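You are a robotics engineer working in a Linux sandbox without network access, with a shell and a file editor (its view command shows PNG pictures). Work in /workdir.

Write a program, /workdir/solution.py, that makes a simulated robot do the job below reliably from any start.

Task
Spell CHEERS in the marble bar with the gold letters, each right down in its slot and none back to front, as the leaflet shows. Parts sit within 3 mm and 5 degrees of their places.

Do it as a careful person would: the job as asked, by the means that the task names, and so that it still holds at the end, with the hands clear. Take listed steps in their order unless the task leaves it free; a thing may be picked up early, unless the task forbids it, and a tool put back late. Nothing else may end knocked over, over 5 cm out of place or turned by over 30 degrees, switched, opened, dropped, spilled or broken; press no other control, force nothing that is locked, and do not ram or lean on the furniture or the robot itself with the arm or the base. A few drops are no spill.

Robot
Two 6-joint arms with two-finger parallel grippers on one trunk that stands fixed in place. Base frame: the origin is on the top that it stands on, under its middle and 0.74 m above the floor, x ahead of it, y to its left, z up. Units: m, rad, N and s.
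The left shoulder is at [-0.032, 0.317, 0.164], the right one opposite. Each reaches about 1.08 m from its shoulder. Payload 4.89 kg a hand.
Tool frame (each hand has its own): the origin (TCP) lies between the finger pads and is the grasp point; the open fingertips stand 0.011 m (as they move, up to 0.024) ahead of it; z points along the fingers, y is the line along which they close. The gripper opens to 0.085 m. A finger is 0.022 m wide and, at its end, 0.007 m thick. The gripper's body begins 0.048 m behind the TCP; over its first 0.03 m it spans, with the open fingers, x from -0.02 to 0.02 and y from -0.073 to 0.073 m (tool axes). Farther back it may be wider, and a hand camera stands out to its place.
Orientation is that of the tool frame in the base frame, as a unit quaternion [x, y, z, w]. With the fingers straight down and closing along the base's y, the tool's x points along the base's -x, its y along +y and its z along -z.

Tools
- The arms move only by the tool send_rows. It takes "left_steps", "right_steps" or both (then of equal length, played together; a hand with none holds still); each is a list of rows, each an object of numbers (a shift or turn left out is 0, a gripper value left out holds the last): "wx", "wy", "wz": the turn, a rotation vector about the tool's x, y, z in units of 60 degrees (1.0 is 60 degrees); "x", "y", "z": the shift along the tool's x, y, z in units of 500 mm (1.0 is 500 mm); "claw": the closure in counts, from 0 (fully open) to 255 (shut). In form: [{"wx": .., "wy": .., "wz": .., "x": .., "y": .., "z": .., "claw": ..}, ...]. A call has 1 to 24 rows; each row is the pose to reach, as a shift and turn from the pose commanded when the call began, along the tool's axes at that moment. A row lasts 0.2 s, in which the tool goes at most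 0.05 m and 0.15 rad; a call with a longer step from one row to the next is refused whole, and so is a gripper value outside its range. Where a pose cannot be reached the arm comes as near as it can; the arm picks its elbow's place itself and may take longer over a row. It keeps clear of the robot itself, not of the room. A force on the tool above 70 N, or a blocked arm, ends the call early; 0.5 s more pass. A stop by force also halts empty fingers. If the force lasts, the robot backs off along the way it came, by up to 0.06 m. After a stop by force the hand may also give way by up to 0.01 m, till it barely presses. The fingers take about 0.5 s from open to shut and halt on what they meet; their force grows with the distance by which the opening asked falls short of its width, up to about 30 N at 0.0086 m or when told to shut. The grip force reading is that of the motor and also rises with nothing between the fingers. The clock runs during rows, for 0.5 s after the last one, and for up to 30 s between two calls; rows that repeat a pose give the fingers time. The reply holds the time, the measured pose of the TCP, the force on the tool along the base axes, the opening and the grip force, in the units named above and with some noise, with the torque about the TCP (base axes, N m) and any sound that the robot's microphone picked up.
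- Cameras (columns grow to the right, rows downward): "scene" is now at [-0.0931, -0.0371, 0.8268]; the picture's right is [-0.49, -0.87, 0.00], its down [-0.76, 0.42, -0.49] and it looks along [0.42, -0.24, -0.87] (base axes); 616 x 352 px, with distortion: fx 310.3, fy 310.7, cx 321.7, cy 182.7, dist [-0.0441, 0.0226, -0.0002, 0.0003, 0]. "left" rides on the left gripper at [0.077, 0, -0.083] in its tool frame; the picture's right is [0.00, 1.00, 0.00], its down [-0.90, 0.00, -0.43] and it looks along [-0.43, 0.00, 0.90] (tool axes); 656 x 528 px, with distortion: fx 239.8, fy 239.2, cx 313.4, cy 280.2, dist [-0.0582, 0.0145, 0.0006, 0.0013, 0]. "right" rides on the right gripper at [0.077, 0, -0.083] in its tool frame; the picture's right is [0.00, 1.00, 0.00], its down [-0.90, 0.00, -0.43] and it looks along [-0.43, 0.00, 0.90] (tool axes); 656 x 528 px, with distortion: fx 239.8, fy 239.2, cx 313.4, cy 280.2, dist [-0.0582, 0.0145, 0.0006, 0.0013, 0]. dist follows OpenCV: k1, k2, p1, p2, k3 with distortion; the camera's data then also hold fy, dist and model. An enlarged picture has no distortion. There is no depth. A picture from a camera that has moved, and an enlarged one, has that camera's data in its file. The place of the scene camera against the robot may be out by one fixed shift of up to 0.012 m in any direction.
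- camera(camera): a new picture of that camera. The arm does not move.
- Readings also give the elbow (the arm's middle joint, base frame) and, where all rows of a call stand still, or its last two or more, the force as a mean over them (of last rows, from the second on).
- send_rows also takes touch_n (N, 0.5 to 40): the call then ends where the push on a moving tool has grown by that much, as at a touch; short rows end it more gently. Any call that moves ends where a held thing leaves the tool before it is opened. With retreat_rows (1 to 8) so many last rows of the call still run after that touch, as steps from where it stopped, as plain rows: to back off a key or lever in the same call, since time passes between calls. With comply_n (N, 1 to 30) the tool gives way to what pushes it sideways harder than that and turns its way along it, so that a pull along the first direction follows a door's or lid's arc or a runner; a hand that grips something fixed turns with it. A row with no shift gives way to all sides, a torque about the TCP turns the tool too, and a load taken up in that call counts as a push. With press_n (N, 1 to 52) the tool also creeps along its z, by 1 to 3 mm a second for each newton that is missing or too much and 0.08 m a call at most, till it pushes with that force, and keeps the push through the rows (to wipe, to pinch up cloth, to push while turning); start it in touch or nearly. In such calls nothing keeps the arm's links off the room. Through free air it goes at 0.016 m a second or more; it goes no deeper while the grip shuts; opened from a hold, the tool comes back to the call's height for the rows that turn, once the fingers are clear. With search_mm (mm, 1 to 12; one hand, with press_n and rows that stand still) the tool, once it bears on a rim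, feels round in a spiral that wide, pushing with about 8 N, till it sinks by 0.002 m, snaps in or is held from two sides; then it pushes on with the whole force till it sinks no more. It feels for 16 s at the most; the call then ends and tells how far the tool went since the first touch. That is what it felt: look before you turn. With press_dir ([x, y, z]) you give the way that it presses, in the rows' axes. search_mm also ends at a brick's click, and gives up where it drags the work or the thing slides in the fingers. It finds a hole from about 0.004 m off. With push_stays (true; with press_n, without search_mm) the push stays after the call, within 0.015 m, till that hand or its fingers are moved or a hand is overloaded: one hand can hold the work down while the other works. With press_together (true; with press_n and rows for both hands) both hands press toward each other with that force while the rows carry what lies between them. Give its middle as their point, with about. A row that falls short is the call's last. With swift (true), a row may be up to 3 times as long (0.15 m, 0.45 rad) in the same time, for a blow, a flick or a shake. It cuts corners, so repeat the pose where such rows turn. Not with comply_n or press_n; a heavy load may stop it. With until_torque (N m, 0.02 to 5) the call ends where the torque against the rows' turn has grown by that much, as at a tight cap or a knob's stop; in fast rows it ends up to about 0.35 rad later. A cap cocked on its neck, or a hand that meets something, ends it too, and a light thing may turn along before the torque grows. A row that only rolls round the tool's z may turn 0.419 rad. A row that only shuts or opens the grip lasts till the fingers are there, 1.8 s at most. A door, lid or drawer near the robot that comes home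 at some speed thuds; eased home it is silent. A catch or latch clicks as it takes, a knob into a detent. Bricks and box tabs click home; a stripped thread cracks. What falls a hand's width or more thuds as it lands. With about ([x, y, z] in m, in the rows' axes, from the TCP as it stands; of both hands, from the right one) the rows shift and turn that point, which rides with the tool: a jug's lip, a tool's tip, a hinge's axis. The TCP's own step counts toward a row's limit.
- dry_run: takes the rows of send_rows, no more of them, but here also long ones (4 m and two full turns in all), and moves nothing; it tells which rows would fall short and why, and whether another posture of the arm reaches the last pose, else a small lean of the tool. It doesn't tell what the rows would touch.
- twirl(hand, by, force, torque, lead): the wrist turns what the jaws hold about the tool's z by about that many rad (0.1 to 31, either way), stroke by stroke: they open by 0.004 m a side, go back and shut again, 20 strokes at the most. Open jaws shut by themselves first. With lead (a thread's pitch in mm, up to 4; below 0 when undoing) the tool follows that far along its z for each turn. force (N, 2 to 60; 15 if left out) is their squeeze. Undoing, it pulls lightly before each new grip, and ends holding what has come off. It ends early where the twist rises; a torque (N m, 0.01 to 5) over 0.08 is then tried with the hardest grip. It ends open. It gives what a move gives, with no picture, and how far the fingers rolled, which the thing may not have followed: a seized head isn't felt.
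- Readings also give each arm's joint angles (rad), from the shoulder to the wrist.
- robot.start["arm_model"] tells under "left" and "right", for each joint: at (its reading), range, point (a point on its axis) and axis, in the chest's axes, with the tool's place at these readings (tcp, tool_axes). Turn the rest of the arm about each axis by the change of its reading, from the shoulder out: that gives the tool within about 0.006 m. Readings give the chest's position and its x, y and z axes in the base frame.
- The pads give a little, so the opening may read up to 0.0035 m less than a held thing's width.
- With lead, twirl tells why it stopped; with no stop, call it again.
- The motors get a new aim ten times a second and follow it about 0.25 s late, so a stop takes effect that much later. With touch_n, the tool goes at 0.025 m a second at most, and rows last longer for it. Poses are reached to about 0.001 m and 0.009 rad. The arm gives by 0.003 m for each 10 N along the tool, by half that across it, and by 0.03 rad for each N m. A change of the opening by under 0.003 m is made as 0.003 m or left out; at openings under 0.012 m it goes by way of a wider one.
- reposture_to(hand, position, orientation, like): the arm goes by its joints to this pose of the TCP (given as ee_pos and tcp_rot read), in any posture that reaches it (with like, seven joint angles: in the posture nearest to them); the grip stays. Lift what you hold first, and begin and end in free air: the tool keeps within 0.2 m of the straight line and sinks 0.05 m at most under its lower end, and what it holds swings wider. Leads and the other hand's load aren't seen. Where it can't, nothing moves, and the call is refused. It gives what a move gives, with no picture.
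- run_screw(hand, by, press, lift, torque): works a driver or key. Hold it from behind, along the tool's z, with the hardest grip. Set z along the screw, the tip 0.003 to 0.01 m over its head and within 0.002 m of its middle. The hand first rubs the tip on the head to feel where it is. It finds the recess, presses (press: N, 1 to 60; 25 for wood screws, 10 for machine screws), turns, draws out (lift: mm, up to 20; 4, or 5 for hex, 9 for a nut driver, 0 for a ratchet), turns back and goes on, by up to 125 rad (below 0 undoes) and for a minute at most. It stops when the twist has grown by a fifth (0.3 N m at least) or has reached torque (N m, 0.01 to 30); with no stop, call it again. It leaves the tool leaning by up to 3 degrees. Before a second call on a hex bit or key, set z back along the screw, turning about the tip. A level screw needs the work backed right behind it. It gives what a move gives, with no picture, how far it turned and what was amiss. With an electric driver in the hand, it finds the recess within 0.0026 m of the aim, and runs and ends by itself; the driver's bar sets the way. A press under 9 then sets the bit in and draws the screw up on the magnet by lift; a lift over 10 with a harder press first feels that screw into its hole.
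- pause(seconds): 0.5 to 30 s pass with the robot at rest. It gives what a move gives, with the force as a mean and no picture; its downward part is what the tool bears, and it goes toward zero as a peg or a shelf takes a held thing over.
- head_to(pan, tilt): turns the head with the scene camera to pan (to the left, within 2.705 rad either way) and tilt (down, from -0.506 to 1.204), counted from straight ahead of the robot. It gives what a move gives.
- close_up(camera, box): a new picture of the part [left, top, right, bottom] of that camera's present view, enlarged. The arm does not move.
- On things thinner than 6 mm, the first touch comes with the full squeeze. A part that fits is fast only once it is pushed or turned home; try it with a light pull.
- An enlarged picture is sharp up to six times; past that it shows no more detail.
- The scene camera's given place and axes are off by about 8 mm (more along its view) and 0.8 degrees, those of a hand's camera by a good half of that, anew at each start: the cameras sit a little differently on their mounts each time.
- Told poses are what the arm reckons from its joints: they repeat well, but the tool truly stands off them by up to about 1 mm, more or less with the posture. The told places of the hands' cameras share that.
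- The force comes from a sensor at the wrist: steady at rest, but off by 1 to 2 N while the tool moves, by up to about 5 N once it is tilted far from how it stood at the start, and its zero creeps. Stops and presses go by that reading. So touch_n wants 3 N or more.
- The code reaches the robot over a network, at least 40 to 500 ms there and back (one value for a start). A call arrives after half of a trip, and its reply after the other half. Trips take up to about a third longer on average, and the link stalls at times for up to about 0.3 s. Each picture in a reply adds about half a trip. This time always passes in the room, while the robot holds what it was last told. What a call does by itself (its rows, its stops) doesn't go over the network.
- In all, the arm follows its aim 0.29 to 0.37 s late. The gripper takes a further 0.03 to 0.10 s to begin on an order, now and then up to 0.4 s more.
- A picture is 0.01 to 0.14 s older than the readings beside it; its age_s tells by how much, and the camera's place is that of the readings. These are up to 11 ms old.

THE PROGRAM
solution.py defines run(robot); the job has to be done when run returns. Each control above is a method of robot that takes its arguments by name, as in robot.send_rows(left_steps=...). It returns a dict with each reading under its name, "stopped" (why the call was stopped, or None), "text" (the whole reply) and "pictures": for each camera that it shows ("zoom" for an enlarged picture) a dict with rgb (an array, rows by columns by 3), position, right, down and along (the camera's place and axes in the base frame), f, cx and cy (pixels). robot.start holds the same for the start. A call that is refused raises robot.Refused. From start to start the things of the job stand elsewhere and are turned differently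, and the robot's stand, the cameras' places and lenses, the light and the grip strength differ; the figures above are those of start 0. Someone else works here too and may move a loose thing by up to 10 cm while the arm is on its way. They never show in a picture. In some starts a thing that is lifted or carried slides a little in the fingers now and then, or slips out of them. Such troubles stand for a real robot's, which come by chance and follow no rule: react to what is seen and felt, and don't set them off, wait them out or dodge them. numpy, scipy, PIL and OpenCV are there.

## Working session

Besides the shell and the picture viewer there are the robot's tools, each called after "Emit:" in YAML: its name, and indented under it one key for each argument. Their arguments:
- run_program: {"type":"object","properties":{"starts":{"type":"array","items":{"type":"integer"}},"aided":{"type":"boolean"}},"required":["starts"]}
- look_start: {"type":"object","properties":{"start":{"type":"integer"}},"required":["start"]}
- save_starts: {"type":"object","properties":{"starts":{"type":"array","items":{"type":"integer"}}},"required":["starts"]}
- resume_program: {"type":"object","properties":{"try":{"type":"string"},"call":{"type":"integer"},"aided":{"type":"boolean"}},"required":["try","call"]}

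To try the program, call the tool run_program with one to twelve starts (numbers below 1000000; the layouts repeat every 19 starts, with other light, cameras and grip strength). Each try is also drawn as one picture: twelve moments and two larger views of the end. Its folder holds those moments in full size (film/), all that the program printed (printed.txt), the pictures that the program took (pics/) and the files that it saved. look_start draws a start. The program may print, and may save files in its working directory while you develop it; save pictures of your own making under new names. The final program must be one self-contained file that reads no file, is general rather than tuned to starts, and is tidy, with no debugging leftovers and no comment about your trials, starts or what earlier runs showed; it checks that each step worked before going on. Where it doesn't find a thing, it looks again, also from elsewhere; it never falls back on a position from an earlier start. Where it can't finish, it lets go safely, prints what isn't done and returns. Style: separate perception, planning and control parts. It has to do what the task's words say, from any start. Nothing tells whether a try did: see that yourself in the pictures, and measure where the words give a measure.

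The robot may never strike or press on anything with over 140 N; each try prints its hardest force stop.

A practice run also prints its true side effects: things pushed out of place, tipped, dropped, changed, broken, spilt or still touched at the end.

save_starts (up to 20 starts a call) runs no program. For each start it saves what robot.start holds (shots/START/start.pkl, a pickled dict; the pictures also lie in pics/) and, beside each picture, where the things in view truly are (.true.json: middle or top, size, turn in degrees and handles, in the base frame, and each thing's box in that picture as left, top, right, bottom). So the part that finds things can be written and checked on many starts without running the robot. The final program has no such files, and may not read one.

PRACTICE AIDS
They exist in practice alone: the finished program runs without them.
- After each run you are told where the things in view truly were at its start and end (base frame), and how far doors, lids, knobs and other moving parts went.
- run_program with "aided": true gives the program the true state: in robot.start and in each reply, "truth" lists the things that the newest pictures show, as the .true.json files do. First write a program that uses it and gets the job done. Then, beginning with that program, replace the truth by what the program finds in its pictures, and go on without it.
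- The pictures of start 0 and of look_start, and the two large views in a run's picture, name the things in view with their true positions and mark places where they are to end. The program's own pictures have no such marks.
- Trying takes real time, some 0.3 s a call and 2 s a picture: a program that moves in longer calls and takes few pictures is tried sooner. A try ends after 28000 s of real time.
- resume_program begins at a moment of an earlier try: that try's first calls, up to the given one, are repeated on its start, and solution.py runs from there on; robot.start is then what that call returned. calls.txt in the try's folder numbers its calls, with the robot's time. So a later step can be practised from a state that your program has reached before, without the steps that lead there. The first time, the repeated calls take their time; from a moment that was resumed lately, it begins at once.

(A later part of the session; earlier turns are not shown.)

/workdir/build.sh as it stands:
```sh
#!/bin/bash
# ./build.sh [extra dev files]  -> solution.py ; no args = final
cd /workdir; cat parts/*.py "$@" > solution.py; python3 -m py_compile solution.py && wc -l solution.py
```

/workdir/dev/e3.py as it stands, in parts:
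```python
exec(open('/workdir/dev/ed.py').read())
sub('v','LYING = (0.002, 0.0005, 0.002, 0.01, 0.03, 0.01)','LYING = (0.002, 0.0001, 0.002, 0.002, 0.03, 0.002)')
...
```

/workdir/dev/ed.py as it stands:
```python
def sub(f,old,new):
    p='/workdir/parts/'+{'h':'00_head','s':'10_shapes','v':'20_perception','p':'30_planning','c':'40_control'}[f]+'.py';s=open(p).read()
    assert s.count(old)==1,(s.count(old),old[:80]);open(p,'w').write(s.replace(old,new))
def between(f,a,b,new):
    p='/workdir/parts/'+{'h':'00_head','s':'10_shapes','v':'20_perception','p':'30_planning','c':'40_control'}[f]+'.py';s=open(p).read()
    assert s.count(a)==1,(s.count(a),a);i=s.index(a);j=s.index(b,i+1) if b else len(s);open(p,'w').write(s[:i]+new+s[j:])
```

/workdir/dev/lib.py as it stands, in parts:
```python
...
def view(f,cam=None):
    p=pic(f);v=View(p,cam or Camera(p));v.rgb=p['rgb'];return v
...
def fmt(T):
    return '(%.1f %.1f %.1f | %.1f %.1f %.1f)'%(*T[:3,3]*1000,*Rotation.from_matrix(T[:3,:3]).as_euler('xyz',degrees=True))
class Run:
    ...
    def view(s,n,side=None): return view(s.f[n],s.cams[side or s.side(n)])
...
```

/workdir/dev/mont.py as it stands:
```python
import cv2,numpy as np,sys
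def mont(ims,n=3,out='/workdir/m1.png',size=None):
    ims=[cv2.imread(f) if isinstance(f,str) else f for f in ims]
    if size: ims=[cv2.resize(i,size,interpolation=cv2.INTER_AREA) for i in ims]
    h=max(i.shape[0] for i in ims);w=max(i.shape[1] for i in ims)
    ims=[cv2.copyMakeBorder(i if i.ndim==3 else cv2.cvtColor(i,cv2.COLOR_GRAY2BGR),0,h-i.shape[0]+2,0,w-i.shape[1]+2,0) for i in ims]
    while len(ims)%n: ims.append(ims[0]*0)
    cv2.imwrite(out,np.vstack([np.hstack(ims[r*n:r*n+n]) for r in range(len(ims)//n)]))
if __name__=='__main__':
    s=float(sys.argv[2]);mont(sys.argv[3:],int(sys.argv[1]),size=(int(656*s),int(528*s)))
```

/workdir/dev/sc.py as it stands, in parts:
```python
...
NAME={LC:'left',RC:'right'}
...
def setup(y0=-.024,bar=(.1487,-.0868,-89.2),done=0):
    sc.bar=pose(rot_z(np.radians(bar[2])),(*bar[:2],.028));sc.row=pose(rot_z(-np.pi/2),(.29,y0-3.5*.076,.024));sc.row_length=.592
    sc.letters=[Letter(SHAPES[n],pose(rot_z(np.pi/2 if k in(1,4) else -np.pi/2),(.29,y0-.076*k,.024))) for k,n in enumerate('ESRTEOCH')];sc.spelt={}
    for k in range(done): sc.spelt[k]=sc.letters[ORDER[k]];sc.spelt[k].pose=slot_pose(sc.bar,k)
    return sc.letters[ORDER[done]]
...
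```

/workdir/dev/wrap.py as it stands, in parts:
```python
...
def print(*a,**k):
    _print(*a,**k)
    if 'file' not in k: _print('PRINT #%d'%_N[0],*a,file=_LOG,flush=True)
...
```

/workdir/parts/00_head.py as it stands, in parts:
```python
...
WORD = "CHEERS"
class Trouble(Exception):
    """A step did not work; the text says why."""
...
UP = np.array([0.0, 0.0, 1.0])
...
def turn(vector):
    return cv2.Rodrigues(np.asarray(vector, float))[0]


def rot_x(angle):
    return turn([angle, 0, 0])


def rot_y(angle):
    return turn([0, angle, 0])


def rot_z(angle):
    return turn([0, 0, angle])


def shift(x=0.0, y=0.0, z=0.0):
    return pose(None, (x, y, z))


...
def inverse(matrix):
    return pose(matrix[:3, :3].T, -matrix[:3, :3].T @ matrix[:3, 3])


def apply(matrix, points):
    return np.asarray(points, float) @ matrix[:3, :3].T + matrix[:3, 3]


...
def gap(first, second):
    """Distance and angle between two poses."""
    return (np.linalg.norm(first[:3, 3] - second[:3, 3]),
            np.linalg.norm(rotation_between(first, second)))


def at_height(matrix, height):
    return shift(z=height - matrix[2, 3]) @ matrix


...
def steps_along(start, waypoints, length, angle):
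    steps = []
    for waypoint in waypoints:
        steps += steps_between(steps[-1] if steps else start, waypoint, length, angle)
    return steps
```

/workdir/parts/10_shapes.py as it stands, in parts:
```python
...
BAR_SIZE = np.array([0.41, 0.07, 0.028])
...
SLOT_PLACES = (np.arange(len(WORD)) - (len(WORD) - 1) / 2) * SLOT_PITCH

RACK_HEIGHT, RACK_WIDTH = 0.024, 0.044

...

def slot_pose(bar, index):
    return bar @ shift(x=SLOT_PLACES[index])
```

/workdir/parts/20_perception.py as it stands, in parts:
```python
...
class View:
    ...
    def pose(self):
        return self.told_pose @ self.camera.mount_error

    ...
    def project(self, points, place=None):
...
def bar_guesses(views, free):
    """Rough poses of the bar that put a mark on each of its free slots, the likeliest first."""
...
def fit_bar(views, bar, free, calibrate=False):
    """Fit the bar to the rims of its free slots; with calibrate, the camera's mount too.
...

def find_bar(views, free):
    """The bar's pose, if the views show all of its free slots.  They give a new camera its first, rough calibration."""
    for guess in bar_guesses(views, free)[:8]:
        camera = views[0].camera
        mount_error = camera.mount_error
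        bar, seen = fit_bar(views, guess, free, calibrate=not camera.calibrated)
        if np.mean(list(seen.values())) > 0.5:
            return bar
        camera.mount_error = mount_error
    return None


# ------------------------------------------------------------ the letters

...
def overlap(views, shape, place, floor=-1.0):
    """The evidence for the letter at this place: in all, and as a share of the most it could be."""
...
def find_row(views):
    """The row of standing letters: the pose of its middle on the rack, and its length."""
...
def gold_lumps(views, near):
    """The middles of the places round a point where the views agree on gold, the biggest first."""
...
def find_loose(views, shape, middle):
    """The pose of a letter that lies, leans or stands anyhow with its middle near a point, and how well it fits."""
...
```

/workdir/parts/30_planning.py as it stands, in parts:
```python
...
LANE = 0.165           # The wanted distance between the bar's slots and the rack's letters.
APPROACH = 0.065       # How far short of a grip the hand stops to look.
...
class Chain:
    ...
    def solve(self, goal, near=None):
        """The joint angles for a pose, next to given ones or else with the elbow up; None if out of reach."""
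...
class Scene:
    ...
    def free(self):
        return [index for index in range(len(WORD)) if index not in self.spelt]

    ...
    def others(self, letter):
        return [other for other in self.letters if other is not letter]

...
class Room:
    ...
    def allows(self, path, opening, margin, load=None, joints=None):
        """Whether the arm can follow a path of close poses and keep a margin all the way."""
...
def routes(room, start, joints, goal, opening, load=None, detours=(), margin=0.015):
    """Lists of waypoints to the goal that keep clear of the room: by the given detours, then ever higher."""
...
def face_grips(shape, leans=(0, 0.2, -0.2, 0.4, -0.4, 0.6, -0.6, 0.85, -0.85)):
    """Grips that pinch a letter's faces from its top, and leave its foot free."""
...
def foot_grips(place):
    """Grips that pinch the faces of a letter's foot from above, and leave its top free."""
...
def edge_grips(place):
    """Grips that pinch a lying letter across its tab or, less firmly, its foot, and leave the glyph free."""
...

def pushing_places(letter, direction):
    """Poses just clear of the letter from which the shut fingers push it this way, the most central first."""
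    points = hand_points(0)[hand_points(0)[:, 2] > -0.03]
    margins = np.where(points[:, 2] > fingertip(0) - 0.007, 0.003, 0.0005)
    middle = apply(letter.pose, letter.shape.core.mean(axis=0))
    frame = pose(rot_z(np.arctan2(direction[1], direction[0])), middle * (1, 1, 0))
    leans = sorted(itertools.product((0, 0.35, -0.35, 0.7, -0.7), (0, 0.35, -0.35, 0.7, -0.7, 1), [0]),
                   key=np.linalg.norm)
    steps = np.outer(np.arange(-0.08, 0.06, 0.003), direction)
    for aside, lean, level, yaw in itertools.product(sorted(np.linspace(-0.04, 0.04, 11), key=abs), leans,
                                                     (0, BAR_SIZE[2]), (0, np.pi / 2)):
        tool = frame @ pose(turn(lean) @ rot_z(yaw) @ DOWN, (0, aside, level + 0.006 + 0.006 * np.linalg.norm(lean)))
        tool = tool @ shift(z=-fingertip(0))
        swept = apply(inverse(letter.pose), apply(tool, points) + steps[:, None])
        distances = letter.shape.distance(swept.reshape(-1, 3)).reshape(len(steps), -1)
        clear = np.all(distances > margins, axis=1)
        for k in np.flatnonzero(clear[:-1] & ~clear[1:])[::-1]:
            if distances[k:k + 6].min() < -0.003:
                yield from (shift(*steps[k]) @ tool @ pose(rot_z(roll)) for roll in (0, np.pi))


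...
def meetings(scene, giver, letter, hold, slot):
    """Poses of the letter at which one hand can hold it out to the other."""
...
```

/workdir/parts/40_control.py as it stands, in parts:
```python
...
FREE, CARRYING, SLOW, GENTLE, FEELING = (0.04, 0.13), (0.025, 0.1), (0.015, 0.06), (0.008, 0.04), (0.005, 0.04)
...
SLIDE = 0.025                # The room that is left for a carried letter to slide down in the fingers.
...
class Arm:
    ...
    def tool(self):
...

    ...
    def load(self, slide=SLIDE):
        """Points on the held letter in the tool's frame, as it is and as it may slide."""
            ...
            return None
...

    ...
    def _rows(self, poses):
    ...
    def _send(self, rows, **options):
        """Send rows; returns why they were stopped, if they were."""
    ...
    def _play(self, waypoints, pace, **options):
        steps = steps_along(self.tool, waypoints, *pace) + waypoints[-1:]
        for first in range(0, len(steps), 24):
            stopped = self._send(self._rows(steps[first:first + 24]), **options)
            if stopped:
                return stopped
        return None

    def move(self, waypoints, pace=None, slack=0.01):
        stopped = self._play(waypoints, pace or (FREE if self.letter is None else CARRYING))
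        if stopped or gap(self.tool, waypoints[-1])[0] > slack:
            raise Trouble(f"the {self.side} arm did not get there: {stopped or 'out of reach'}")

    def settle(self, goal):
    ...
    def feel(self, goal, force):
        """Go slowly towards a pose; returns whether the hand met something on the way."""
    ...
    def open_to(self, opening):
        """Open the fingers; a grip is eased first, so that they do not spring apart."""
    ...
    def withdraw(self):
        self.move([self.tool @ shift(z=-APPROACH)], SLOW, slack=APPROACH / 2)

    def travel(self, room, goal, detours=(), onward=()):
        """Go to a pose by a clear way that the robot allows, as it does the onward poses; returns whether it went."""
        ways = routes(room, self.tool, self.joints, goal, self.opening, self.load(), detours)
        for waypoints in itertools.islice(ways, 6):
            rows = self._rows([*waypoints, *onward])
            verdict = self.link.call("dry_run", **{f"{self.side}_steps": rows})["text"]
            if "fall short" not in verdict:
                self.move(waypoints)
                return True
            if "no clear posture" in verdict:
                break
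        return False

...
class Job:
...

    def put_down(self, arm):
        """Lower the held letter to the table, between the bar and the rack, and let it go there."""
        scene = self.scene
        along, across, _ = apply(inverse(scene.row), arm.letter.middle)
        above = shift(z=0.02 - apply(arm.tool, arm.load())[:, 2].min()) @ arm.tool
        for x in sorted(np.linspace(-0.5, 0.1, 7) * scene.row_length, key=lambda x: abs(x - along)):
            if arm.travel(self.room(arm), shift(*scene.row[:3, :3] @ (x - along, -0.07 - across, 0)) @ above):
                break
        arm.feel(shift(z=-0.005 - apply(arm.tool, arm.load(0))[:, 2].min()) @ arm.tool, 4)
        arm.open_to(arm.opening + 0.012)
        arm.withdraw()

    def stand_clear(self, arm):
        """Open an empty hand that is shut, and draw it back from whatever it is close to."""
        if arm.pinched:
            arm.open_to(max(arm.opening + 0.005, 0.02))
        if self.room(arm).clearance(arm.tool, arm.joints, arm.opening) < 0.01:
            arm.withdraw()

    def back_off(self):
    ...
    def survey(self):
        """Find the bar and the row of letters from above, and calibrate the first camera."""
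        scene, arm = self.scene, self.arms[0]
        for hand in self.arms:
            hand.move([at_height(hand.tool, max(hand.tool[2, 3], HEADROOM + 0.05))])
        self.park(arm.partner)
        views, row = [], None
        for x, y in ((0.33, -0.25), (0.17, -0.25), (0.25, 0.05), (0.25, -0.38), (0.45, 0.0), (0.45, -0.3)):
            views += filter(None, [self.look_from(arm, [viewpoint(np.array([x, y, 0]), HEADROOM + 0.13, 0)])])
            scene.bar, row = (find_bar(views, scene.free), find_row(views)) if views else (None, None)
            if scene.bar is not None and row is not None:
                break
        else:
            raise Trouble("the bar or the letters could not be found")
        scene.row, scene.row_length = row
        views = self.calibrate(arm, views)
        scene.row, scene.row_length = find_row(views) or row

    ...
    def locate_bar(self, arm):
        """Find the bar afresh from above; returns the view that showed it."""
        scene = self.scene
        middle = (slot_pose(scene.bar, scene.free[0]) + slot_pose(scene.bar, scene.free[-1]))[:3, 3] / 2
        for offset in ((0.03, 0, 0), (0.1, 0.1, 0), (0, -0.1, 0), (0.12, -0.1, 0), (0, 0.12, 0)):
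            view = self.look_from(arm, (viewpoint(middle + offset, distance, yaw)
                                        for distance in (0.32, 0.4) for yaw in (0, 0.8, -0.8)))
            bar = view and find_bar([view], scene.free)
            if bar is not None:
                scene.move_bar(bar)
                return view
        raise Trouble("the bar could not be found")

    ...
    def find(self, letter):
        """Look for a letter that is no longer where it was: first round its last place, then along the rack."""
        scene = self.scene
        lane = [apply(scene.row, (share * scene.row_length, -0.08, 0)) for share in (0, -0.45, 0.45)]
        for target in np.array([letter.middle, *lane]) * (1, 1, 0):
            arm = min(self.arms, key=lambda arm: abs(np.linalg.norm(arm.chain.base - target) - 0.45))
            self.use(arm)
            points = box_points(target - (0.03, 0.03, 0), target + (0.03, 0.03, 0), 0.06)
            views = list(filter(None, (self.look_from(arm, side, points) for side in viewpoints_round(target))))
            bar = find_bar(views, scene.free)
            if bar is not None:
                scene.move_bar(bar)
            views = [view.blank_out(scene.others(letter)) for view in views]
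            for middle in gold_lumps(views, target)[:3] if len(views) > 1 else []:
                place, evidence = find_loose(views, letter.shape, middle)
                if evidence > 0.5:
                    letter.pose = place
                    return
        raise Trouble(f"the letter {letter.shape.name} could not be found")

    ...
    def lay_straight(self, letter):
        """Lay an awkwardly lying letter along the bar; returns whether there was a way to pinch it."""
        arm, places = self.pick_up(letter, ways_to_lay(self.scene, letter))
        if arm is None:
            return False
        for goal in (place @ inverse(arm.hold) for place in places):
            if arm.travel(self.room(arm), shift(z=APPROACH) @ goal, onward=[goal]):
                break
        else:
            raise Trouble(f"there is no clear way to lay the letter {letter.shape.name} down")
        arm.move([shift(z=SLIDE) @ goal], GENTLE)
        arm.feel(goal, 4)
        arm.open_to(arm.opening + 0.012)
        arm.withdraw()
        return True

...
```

```bash
cd /workdir && grep -E "find_row|calibrate" runs/030_start354/log.txt | cut -c1-150; python - <<'E'
exec(open('/workdir/dev/lib.py').read())
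r=Run('030_start354');ims=[]
for n in (667,675):
    while n not in r.f: n-=1
    v=r.view(n);im=cv2.resize(v.rgb[:,:,::-1],None,fx=3,fy=3,interpolation=cv2.INTER_CUBIC)
    for x,z in((.268,.024),(.268,0),(.312,.024)):
        p=v.project(np.array([(x,y,z) for y in np.arange(-.34,-.15,.01)]))*3+1
        for q in p: cv2.circle(im,tuple(map(int,q)),1,(0,0,255),-1)
    c=(v.project(np.array([[.25,-.24,.01]]))[0]*3).astype(int);c=np.clip(c,(300,300),np.array(im.shape[1::-1])-300)
    ims.append(im[c[1]-300:c[1]+300,c[0]-300:c[0]+300]);print(n,fmt(v.pose))
cv2.imwrite('m1.png',np.hstack(ims))
E
```

```text
  find_row #8-8  -> None 
  find_row #11-11  -> [(285.9 -340.0 24.0 | 0.0 0.0 -90.0) 0.58] 
  calibrate #11-20  -> [V8 V11 V14 V17 V20] (2.7 3.7 -7.7 | 0.3 0.3 -0.3)(193.5 -356.7 28.0 | 0.0 0.0 -99.9)TRUE m [0.193, -0.357, 0.014] {'yaw': -100
  find_row #20-20  -> [(290.0 -337.2 24.0 | 0.0 0.0 -90.0) 0.5816] 
calibrate #63-76  -> [V67 V70 V73 V76] (0.1 -3.5 -0.2 | -0.3 -0.1 -0.2)(126.5 -87.3 28.0 | 0.0 0.0 -89.2)TRUE m [0.126, -0.086, 0.014] {'yaw': -89.0, 
667 (119.3 -275.0 273.6 | 131.1 0.2 90.1)
675 (240.0 -144.8 183.1 | 154.9 0.0 0.5)
```

View /workdir/m1.png

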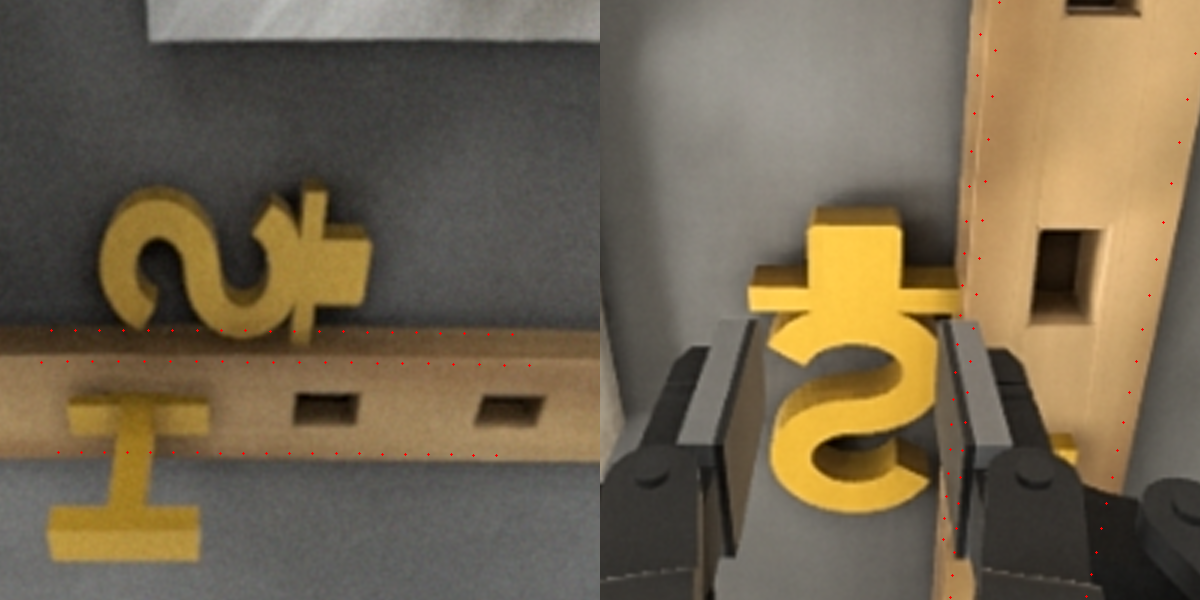

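```bash
cd /workdir && cp -r parts dev/parts_v3 && python - <<'E'
exec(open('dev/ed.py').read())
sub('s','RACK_HEIGHT, RACK_WIDTH = 0.024, 0.044','RACK_HEIGHT, RACK_WIDTH = 0.024, 0.05')
between('v','def find_bar(views, free):','# ------------------------------------------------------------ the letters','''def find_bar(views, spelt):
    """The bar's pose, if the views show its free slots and the letters that sit in the others.

    The slots give a new camera its first, rough calibration.
    """
    free = free_slots(spelt)
    for guess in bar_guesses(views, free)[:40 if spelt else 8]:
        camera = views[0].camera
        mount_error = camera.mount_error
        bar, seen = fit_bar(views, guess, free, calibrate=not camera.calibrated)
        gold = sum(overlap(views, letter.shape, slot_pose(bar, index), BAR_SIZE[2])[0]
                   for index, letter in spelt.items())
        if np.mean(list(seen.values())) > 0.5 and (gold > 0 or not spelt):
            return bar
        camera.mount_error = mount_error
    return None


''')
sub('s','''def slot_pose(bar, index):
    return bar @ shift(x=SLOT_PLACES[index])''','''def slot_pose(bar, index):
    return bar @ shift(x=SLOT_PLACES[index])


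def free_slots(spelt):
    return [index for index in range(len(WORD)) if index not in spelt]''')
sub('p','return [index for index in range(len(WORD)) if index not in self.spelt]','return free_slots(self.spelt)')
sub('c','(find_bar(views, scene.free), find_row(views))','(find_bar(views, scene.spelt), find_row(views))')
sub('c','find_bar([view], scene.free)','find_bar([view], scene.spelt)')
sub('c','bar = find_bar(views, scene.free)','bar = find_bar(views, scene.spelt)')
sub('c','''            for middle in gold_lumps(views, target)[:3] if len(views) > 1 else []:
                place, evidence = find_loose(views, letter.shape, middle)
                if evidence > 0.5:
                    letter.pose = place
                    return
''','''            lumps = gold_lumps(views, target)[:3] if len(views) > 1 else []
            fits = [find_loose(views, letter.shape, middle) for middle in lumps]
            place, evidence = max(fits, key=lambda fit: fit[1], default=(None, 0))
            if evidence > 0.5:
                letter.pose = place
                return
''')
sub('c','''        steps = steps_along(self.tool, waypoints, *pace) + waypoints[-1:]
        for first in range(0, len(steps), 24):
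            stopped = self._send(self._rows(steps[first:first + 24]), **options)
            if stopped:
                return stopped
        return None

    def move(self, waypoints, pace=None, slack=0.01):
        stopped = self._play(waypoints, pace or (FREE if self.letter is None else CARRYING))
        if stopped or gap(self.tool, waypoints[-1])[0] > slack:
            raise Trouble(f"the {self.side} arm did not get there: {stopped or 'out of reach'}")
''','''        """Go through waypoints; returns why the hand stopped short, if it did."""
        steps = steps_along(self.tool, waypoints, *pace) + waypoints[-1:]
        for first in range(0, len(steps), 24):
            part = steps[first:first + 24]
            stopped = self._send(self._rows(part), **options)
            if stopped or gap(self.tool, part[-1])[0] > 0.01:
                return stopped or "out of reach"
        return None

    def move(self, waypoints, pace=None):
        stopped = self._play(waypoints, pace or (FREE if self.letter is None else CARRYING))
        if stopped:
            raise Trouble(f"the {self.side} arm did not get there: {stopped}")
''')
sub('c','''        self.move([self.tool @ shift(z=-APPROACH)], SLOW, slack=APPROACH / 2)
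''','''        """Draw the hand back along its fingers; most of the way will do."""
        goal = self.tool @ shift(z=-APPROACH)
        stopped = self._play([goal], SLOW)
        if gap(self.tool, goal)[0] > APPROACH / 2:
            raise Trouble(f"the {self.side} hand could not draw back: {stopped}")
''')
between('c','    def put_down(self, arm):','    def stand_clear','''    def put_down(self, arm):
        """Lower the held letter to the table, between the bar and the rack, and let it go there."""
        room = self.room(arm)
        goals = (goal for goal in resting_poses(self.scene, arm.tool, arm.hold, arm.letter.shape)
                 if room.allows([goal], round(arm.opening + 0.012, 3), 0.0))
        self.set_down(arm, goals)

    def set_down(self, arm, goals):
        """Take the held letter to the first of these poses of the hand that has a clear way, and let it go there."""
        for goal in itertools.islice(goals, 16):
            if arm.travel(self.room(arm), shift(z=APPROACH) @ goal, onward=[goal]):
                arm.move([shift(z=SLIDE) @ goal], GENTLE)
                arm.feel(goal, 4)
                arm.open_to(arm.opening + 0.012)
                arm.withdraw()
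                return
        raise Trouble(f"there is no clear way to put the letter {arm.letter.shape.name} down")

''')
between('c','''        for goal in (place @ inverse(arm.hold) for place in places):''','''        return True

    def shove''','''        self.set_down(arm, (place @ inverse(arm.hold) for place in places))
''')
sub('p','def pushing_places(letter, direction):','''def resting_poses(scene, tool, hold, shape):
    """Poses of a hand that bring its letter down on the table between the bar and the rack, the upright ones first."""
    tilt = np.cross(tool[:3, 2], -UP)
    lane = at_height(scene.row, 0) @ shift(y=-LANE / 2 + 0.008)
    spots = sorted(apply(lane, np.outer(np.linspace(-0.5, 0.1, 7), (scene.row_length, 0, 0))),
                   key=lambda spot: np.linalg.norm(spot - tool[:3, 3]))
    for share, swing, spot in itertools.product((1, 0.5, 0), (0, np.pi / 2, -np.pi / 2), spots):
        rotation = rot_z(swing) @ turn(share * tilt) @ tool[:3, :3]
        skin = apply(pose(rotation) @ hold, shape.skin)
        yield pose(rotation, spot - (*skin.mean(axis=0)[:2], skin[:, 2].min()))


def pushing_places(letter, direction):''')
E
./build.sh dev/wrap.py; cat dev/t8.py; grep -n "def lay_straight" -A10 parts/40_control.py
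```

```text
1982 solution.py
exec(open('/workdir/dev/sc.py').read())
for y0,bar,ixs in ((-.024,(.127,-.087,-90.8),range(6)),(-.074,(.127,-.087,-90.8),range(6)),(-.074,(.135,-.078,-90),(0,5)),(-.074,(.115,-.096,-86),(0,4,5)),(-.074,(.115,-.096,-94),(0,4,5))):
  print(y0,bar)
  for ix in ixs:
    L=setup(y0,bar,ix);slot=slot_pose(sc.bar,ix);t=time.time()
    ch,g,_=next(ways_to_take(sc,L,slot));room=sc.room(ch,without=L);hold=inverse(g.pose)
    start=shift(z=.052)@L.pose@g.pose;goal=slot@shift(y=.056,z=.045)@g.pose
    skin=apply(hold,L.shape.skin);load=np.vstack([skin,skin[::2]+(0,0,SLIDE)])
    w=next(routes(room,start,ch.solve(start),goal,.014,load,lanes(sc.row,start,goal)),None)
    print(' ',L.shape.name,NAME[ch],fmt(g.pose)[18:],can_put_in(room,slot,g,.25),w and ' '.join('%.0f,%.0f,%.0f'%tuple(p[:3,3]*1000) for p in [w[0],w[-2]]),end='')
    L.pose=goal@hold;oc=sc.partner(ch);r2=sc.room(oc,Posture(ch,ch.solve(goal),goal,.014));t=time.time()
    pts=np.vstack([letter_bounds(p,0)[::2] for p in (L.pose,slot)])
    for k,v in enumerate(face_viewpoints(slot@pose(rot_z(np.pi)),(.42,.48,.36))):
        if r2.allows([v],.03,.012) and r2.in_sight(v,pts):
            w=next(routes(r2,oc.parked.tool,oc.solve(oc.parked.tool),v,.03),None)
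            if w:
                r3=sc.room(ch,Posture(oc,oc.solve(v),v,.03),L)
                print('   watch',k,can_put_in(r3,slot,g,0),can_put_in(r3,slot,g,.25));break
    else: print('   NO WATCH')
446:    def lay_straight(self, letter):
447-        """Lay an awkwardly lying letter along the bar; returns whether there was a way to pinch it."""
448-        arm, places = self.pick_up(letter, ways_to_lay(self.scene, letter))
449-        if arm is None:
450-            return False
451-        self.set_down(arm, (place @ inverse(arm.hold) for place in places))
452-        return True
453-
454-    def shove(self, letter):
455-        """Push a letter that cannot be pinched out into the open; returns whether there was a way to."""
456-        ways = (way for way in shoves(self.scene, letter) if self.untried(way[1]))
```

```bash
cd /workdir && python - <<'E'
exec(open('dev/ed.py').read())
between('c','    def put_down(self, arm):','    def stand_clear','''    def put_down(self, arm, wanted=()):
        """Lower the held letter to the table and let it go: at a wanted pose of the hand, or else where it can be."""
        room = self.room(arm)
        others = (goal for goal in resting_poses(self.scene, arm.tool, arm.hold, arm.letter.shape)
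                  if room.allows([shift(z=0.002) @ goal], arm.opening + 0.012, 0.001, arm.load(0)))
        for goal in itertools.islice(itertools.chain(wanted, others), 30):
            if arm.travel(room, shift(z=APPROACH) @ goal, onward=[goal]):
                arm.move([shift(z=SLIDE) @ goal], GENTLE)
                break
        else:
            goal = shift(z=-apply(arm.tool, arm.load(0))[:, 2].min()) @ arm.tool
        arm.feel(goal, 4)
        arm.open_to(arm.opening + 0.012)
        arm.withdraw()

''')
sub('c','self.set_down(arm, (place @ inverse(arm.hold) for place in places))','self.put_down(arm, [place @ inverse(arm.hold) for place in places])')
E
./build.sh dev/wrap.py; export OMP_NUM_THREADS=1; cat > dev/t25.py <<'E'
exec(open('/workdir/dev/sc.py').read())
for ix in (0,5):
  L=setup(-.024,(.124,-.086,-89),ix);slot=slot_pose(sc.bar,ix)
  flat=pose(rot_x(np.pi/2))
  cases=[(RC,slot@shift(y=.056,z=.045)@g.pose,inverse(g.pose),.014) for g in face_grips(L.shape,(0,.4))[::2]]
  for ch in (LC,RC):
    for g in (next(edge_grips(flat)),next(foot_grips(pose(rot_y(np.pi/2))))):
        m=next(meetings(sc,ch,L,inverse(g.pose),slot),None)
        if m is not None: cases.append((ch,m@g.pose,inverse(g.pose),g.width))
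  for ch,tool,hold,w in cases:
    room=sc.room(ch,without=L);load=apply(hold,L.shape.skin);big=np.vstack([load,load[::2]+(0,0,SLIDE)])
    G=[(k,g) for k,g in enumerate(resting_poses(sc,tool,hold,L.shape)) if room.allows([shift(z=.002)@g],w+.012,.001,load)]
    j0=ch.solve(tool)
    r=j0 is not None and next(((k,fmt(g@hold)) for k,g in G if next(routes(room,tool,j0,shift(z=APPROACH)@g,w,big),None)),None)
    print(ix,NAME[ch],w,len(G),r)
E
python dev/t25.py & python dev/t8.py; wait
```

```text
1979 solution.py
0 right 0.014 45 (0, '(215.8 2.9 18.0 | 0.0 0.0 -89.0)')
0 right 0.014 39 (0, '(216.0 -9.0 20.4 | 0.0 -22.3 -89.0)')
0 left 0.024 1 (0, '(218.6 38.1 8.4 | 85.5 0.0 0.0)')
0 left 0.014 19 (3, '(215.8 37.8 27.9 | 0.0 85.5 -90.0)')
0 right 0.024 4 (0, '(212.4 -85.3 8.4 | 85.5 0.0 180.0)')
0 right 0.014 10 (14, '(183.7 -171.3 27.9 | -0.0 85.5 0.0)')
5 right 0.014 45 (0, '(215.5 -230.9 18.0 | 0.0 0.0 -89.0)')
5 right 0.014 39 False
5 left 0.024 3 (0, '(202.2 37.7 8.5 | 85.9 1.7 22.9)')
5 left 0.014 18 (0, '(215.5 -77.9 28.0 | -0.0 88.1 -90.0)')
5 right 0.024 3 (0, '(222.2 -86.9 8.5 | 85.6 0.9 -168.6)')
5 right 0.014 9 (1, '(215.5 -146.8 28.0 | 0.0 87.0 90.0)')
-0.024 (0.127, -0.087, -90.8)
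  C right 180.0 0.0 -0.0) True 250,-468,137 250,-189,137   watch 0 True True
  H right 180.0 0.0 -0.0) True 250,-544,137 250,-260,137   watch 0 True True
  E right 0.0 0.0 -0.0) True 220,-24,132 220,-39,132   watch 0 True True
  E right 0.0 0.0 -0.0) True 250,-328,137 250,-224,137   watch 0 True True
  R right 0.0 -11.5 -0.0) True 220,-176,132 220,-181,132   watch 0 True True
  S right 0.0 -22.9 -0.0) True 220,-100,132 220,-176,132   watch 2 True False
-0.074 (0.127, -0.087, -90.8)
  C right 180.0 22.9 0.0) True 260,-518,152 260,-214,152   watch 0 True True
  H right 180.0 0.0 -0.0) True 250,-594,137 250,-285,137   watch 0 True True
  E right 0.0 0.0 -0.0) True 220,-74,132 220,-64,132   watch 0 True True
  E right 0.0 0.0 -0.0) True 250,-378,137 250,-249,137   watch 0 True True
  R right 0.0 -11.5 -0.0) True 220,-226,132 220,-206,132   watch 0 True True
  S right 0.0 -22.9 -0.0) True 220,-150,132 220,-201,132   watch 2 True False
-0.074 (0.135, -0.078, -90)
  C right 180.0 22.9 0.0) True None   watch 0 True True
  S right 0.0 -22.9 -0.0) True 220,-150,132 220,-196,132   watch 36 True True
-0.074 (0.115, -0.096, -86)
  C right 180.0 11.5 -0.0) True 250,-518,137 250,-217,137   watch 0 True True
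  R right 0.0 -11.5 -0.0) True 220,-226,132 220,-208,132   watch 0 True True
  S right 0.0 -22.9 -0.0) False 220,-150,132 220,-203,132   watch 0 True False
-0.074 (0.115, -0.096, -94)
  C right 180.0 22.9 0.0) True 260,-518,152 260,-221,152   watch 0 True True
  R right 0.0 -11.5 -0.0) True 220,-226,132 220,-212,132   watch 0 True True
  S right 0.0 -22.9 -0.0) False 220,-150,132 220,-207,132   watch 2 True False
```

```bash
cd /workdir && ls && wc -l parts/*.py && cat build.sh && cat dev/wrap.py && cat dev/drop.py && ls runs | tail -20
```

```text
__pycache__
build.sh
dev
m1.png
m2.png
parts
pics
runs
shots
solution.py
start0
truth.py
  127 parts/00_head.py
  133 parts/10_shapes.py
  431 parts/20_perception.py
  563 parts/30_planning.py
  640 parts/40_control.py
 1894 total
#!/bin/bash
# ./build.sh [extra dev files]  -> solution.py ; no args = final
cd /workdir; cat parts/*.py "$@" > solution.py; python3 -m py_compile solution.py && wc -l solution.py


# ---- DEV ONLY ----
import warnings; warnings.simplefilter('ignore',UserWarning)
import time as _t, traceback as _tb, pickle as _pk
_LOG=open('log.txt','w');_J=[]
np.set_printoptions(precision=4,suppress=True,linewidth=170)
def log(*a): print(*a,file=_LOG,flush=True)
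def fmt(T):
    if isinstance(T,np.ndarray) and T.shape==(4,4): return '(%.1f %.1f %.1f | %.1f %.1f %.1f)'%(*T[:3,3]*1000,*Rotation.from_matrix(T[:3,:3]).as_euler('xyz',degrees=True))
    if isinstance(T,Letter): return T.shape.name+fmt(T.pose)
    if isinstance(T,Grip): return 'G%.0f'%(T.width*1000)+fmt(T.pose)
    if isinstance(T,Shape): return T.name
    if isinstance(T,Arm): return T.side
    if isinstance(T,(tuple,list)): return '['+' '.join(map(fmt,T[:8]))+']'
    if isinstance(T,dict): return '{'+' '.join('%s:%s'%(k,fmt(v)) for k,v in T.items())+'}'
    if isinstance(T,(float,np.floating)): return '%.4g'%T
    if isinstance(T,(View,Room,Job,Scene)) or hasattr(T,'__next__'): return type(T).__name__[0]+str(getattr(T,'n',''))
    return str(T)[:120]
_D=[0];_N=[0]
def _trace(owner,name,after=None,args=True):
    f=owner[name] if isinstance(owner,dict) else getattr(owner,name,None)
    if f is None: return
    def g(*a,**k):
        _D[0]+=1;n=_N[0]
        try: r=f(*a,**k)
        except Exception as e: log('  '*_D[0]+'!!',name,'#%d'%_N[0],repr(e)[:150]);raise
        finally: _D[0]-=1
        log('  '*_D[0]+name,'#%d-%d'%(n,_N[0]),fmt(a) if args else '','->',fmt(r),after(a,r) if after else '');return r
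    if isinstance(owner,dict): owner[name]=g
    else: setattr(owner,name,g)
def _truth(near=None):
    T=_J[0].arms[0].link.readings.get('truth') or []
    if near is not None: T=sorted([t for t in T if 'letter' in t['name']],key=lambda t:np.linalg.norm(t['centre']-near))[:1]
    else: T=[t for t in T if 'marble' in t['name']]
    return ' '.join('TRUE %s %s %s'%(t['name'][0],t['centre'],{k:v for k,v in t.items() if k in('yaw','tilt','roll','pitch')}) for t in T)
def _lt(l):
    if l is None: return ''
    c=apply(l.pose,(0,0,.0305));return fmt(l)+' mid %s '%c+_truth(c)
_call=Link.call
def _c(self,name,**k):
    r=_call(self,name,**k);_N[0]+=1
    ex=[l[:150] for l in r['text'].split('\n') if not l.startswith(('left_','right_','chest','clock','head')) and 'allow a turn' not in l and 'every row is in reach' not in l and name not in('camera','close_up') and l.strip()]
    ex=[l for l in ex if not l.startswith('stops so far')]
    for sd in('left','right'):
        if sd+'_steps' in k and name=='send_rows' and (ex or np.linalg.norm(r[sd+'_wrist_force'])>5): ex.append('F %s T %s w %s at %s'%(r[sd+'_wrist_force'],r[sd+'_ft_torque'],r[sd+'_gripper_width'],r[sd+'_ee_pos']))
    if ex: log('  '*_D[0]+'   @%d'%_N[0],name,{a:b for a,b in k.items() if 'steps' not in a},ex)
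    return r
Link.call=_c
_vi=View.__init__
def _v(self,*a): _vi(self,*a);self.n=_N[0]
View.__init__=_v
_ji=Job.__init__
def _j(self,r): _ji(self,r);_J.append(self)
Job.__init__=_j
G=globals()
for _n in ('find_bar','find_row','recognise','gold_lumps','find_loose','find_in_hand'): _trace(G,_n,args=False)
_trace(Job,'calibrate',lambda a,r:fmt(a[1].camera.mount_error)+fmt(a[0].scene.bar)+_truth(),False)
for _n in ('track_bar','locate_bar'): _trace(Job,_n,lambda a,r:fmt(a[0].scene.bar)+_truth())
for _n in ('drag_bar','set_letter','read_rack','survey','back_off','put_down','approach','hand_over','pick_up','put_in','shove','lay_straight'): _trace(Job,_n)
_trace(Job,'find',lambda a,r:_lt(a[1]),False)
_trace(Job,'close_on',lambda a,r:_lt(a[2]),False)
for _n in ('bring','line_up','lower'): _trace(Job,_n,lambda a,r:_lt(a[1].letter)+(fmt(a[2].told_pose[:3,3]*1000)+fmt(a[0].scene.bar) if len(a)>3 else fmt(a[1].partner.tool)),False)
for _n in ('feel','press_down'): _trace(Arm,_n,lambda a,r:fmt(a[0].tool)+' F %s'%a[0].reading('wrist_force'))
_mv=Arm.move
def _m(self,w,pace=None,**k):
    if self.letter is not None and len(w)>1: log('  '*_D[0]+'   carry #%d'%_N[0],' '.join('%.0f,%.0f,%.0f'%tuple(p[:3,3]*1000) for p in [self.tool]+w))
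    return _mv(self,w,pace,**k)
Arm.move=_m
_print=print
def print(*a,**k):
    _print(*a,**k)
    if 'file' not in k: _print('PRINT #%d'%_N[0],*a,file=_LOG,flush=True)
_run=run
def run(robot):
    t=_t.time()
    try: _run(robot)
    except Exception: log(_tb.format_exc());print('CRASH',_tb.format_exc()[-400:])
    j=_J[0];log('real %.0f cpu %.0f clock %s'%(_t.time()-t,_t.process_time(),j.arms[0].link.readings['clock']))
    _pk.dump({a.side:(a.camera.cast,a.camera.mount_error) for a in j.arms},open('cams.pkl','wb'))
@contextlib.contextmanager
def reported():
    try: yield
    except Trouble as trouble: print(f"Trouble: {trouble}.")
    except Exception: log(_tb.format_exc());print('BUG',_tb.format_exc()[-400:])

# ---- DEV ONLY: let each letter fall once ----
_DROP={'done':set(),'n':0,'rng':None,'plan':None}
SEED=5
_play0=Arm._play
def _playd(self,waypoints,pace,**options):
    D=_DROP
    if D['rng'] is None: D['rng']=np.random.default_rng([SEED,int(self.link.robot.start['pictures']['left']['rgb'].sum())])
    L=self.letter
    if L is not None and id(L) not in D['done']:
        if D['plan'] is None or D['plan'][0] is not L:
            D['plan']=(L,D['rng'].choice([2,3,4,5],p=[.08,.64,.08,.2]),D['rng'].random());D['n']=0
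        D['n']+=1
        if D['n']>=D['plan'][1]:
            D['done'].add(id(L))
            steps=steps_along(self.tool,waypoints,*pace)+waypoints[-1:]
            k=int(D['plan'][2]*len(steps));steps=(steps+steps[-1:]*3)[:k+3]
            while len(steps)>24: self._send(self._rows(steps[:20]));steps=steps[20:]
            rows=self._rows(steps)
            for r in rows[-3:]: r.update(claw_row(.02))
            self.link.call('send_rows',**{self.side+'_steps':rows})
            log('DROP',L.shape.name,'%d %.2f'%D['plan'][1:],fmt(self.tool))
            self._send([claw_row(0)]*3)
    return _play0(self,waypoints,pace,**options)
Arm._play=_playd
027_start308
027_start309
027_start310
027_start311
028_start321
028_start322
028_start323
028_start324
028_start327
028_start335
029_start341
029_start343
029_start346
029_start348
029_start354
030_start341
030_start343
030_start346
030_start348
030_start354
```

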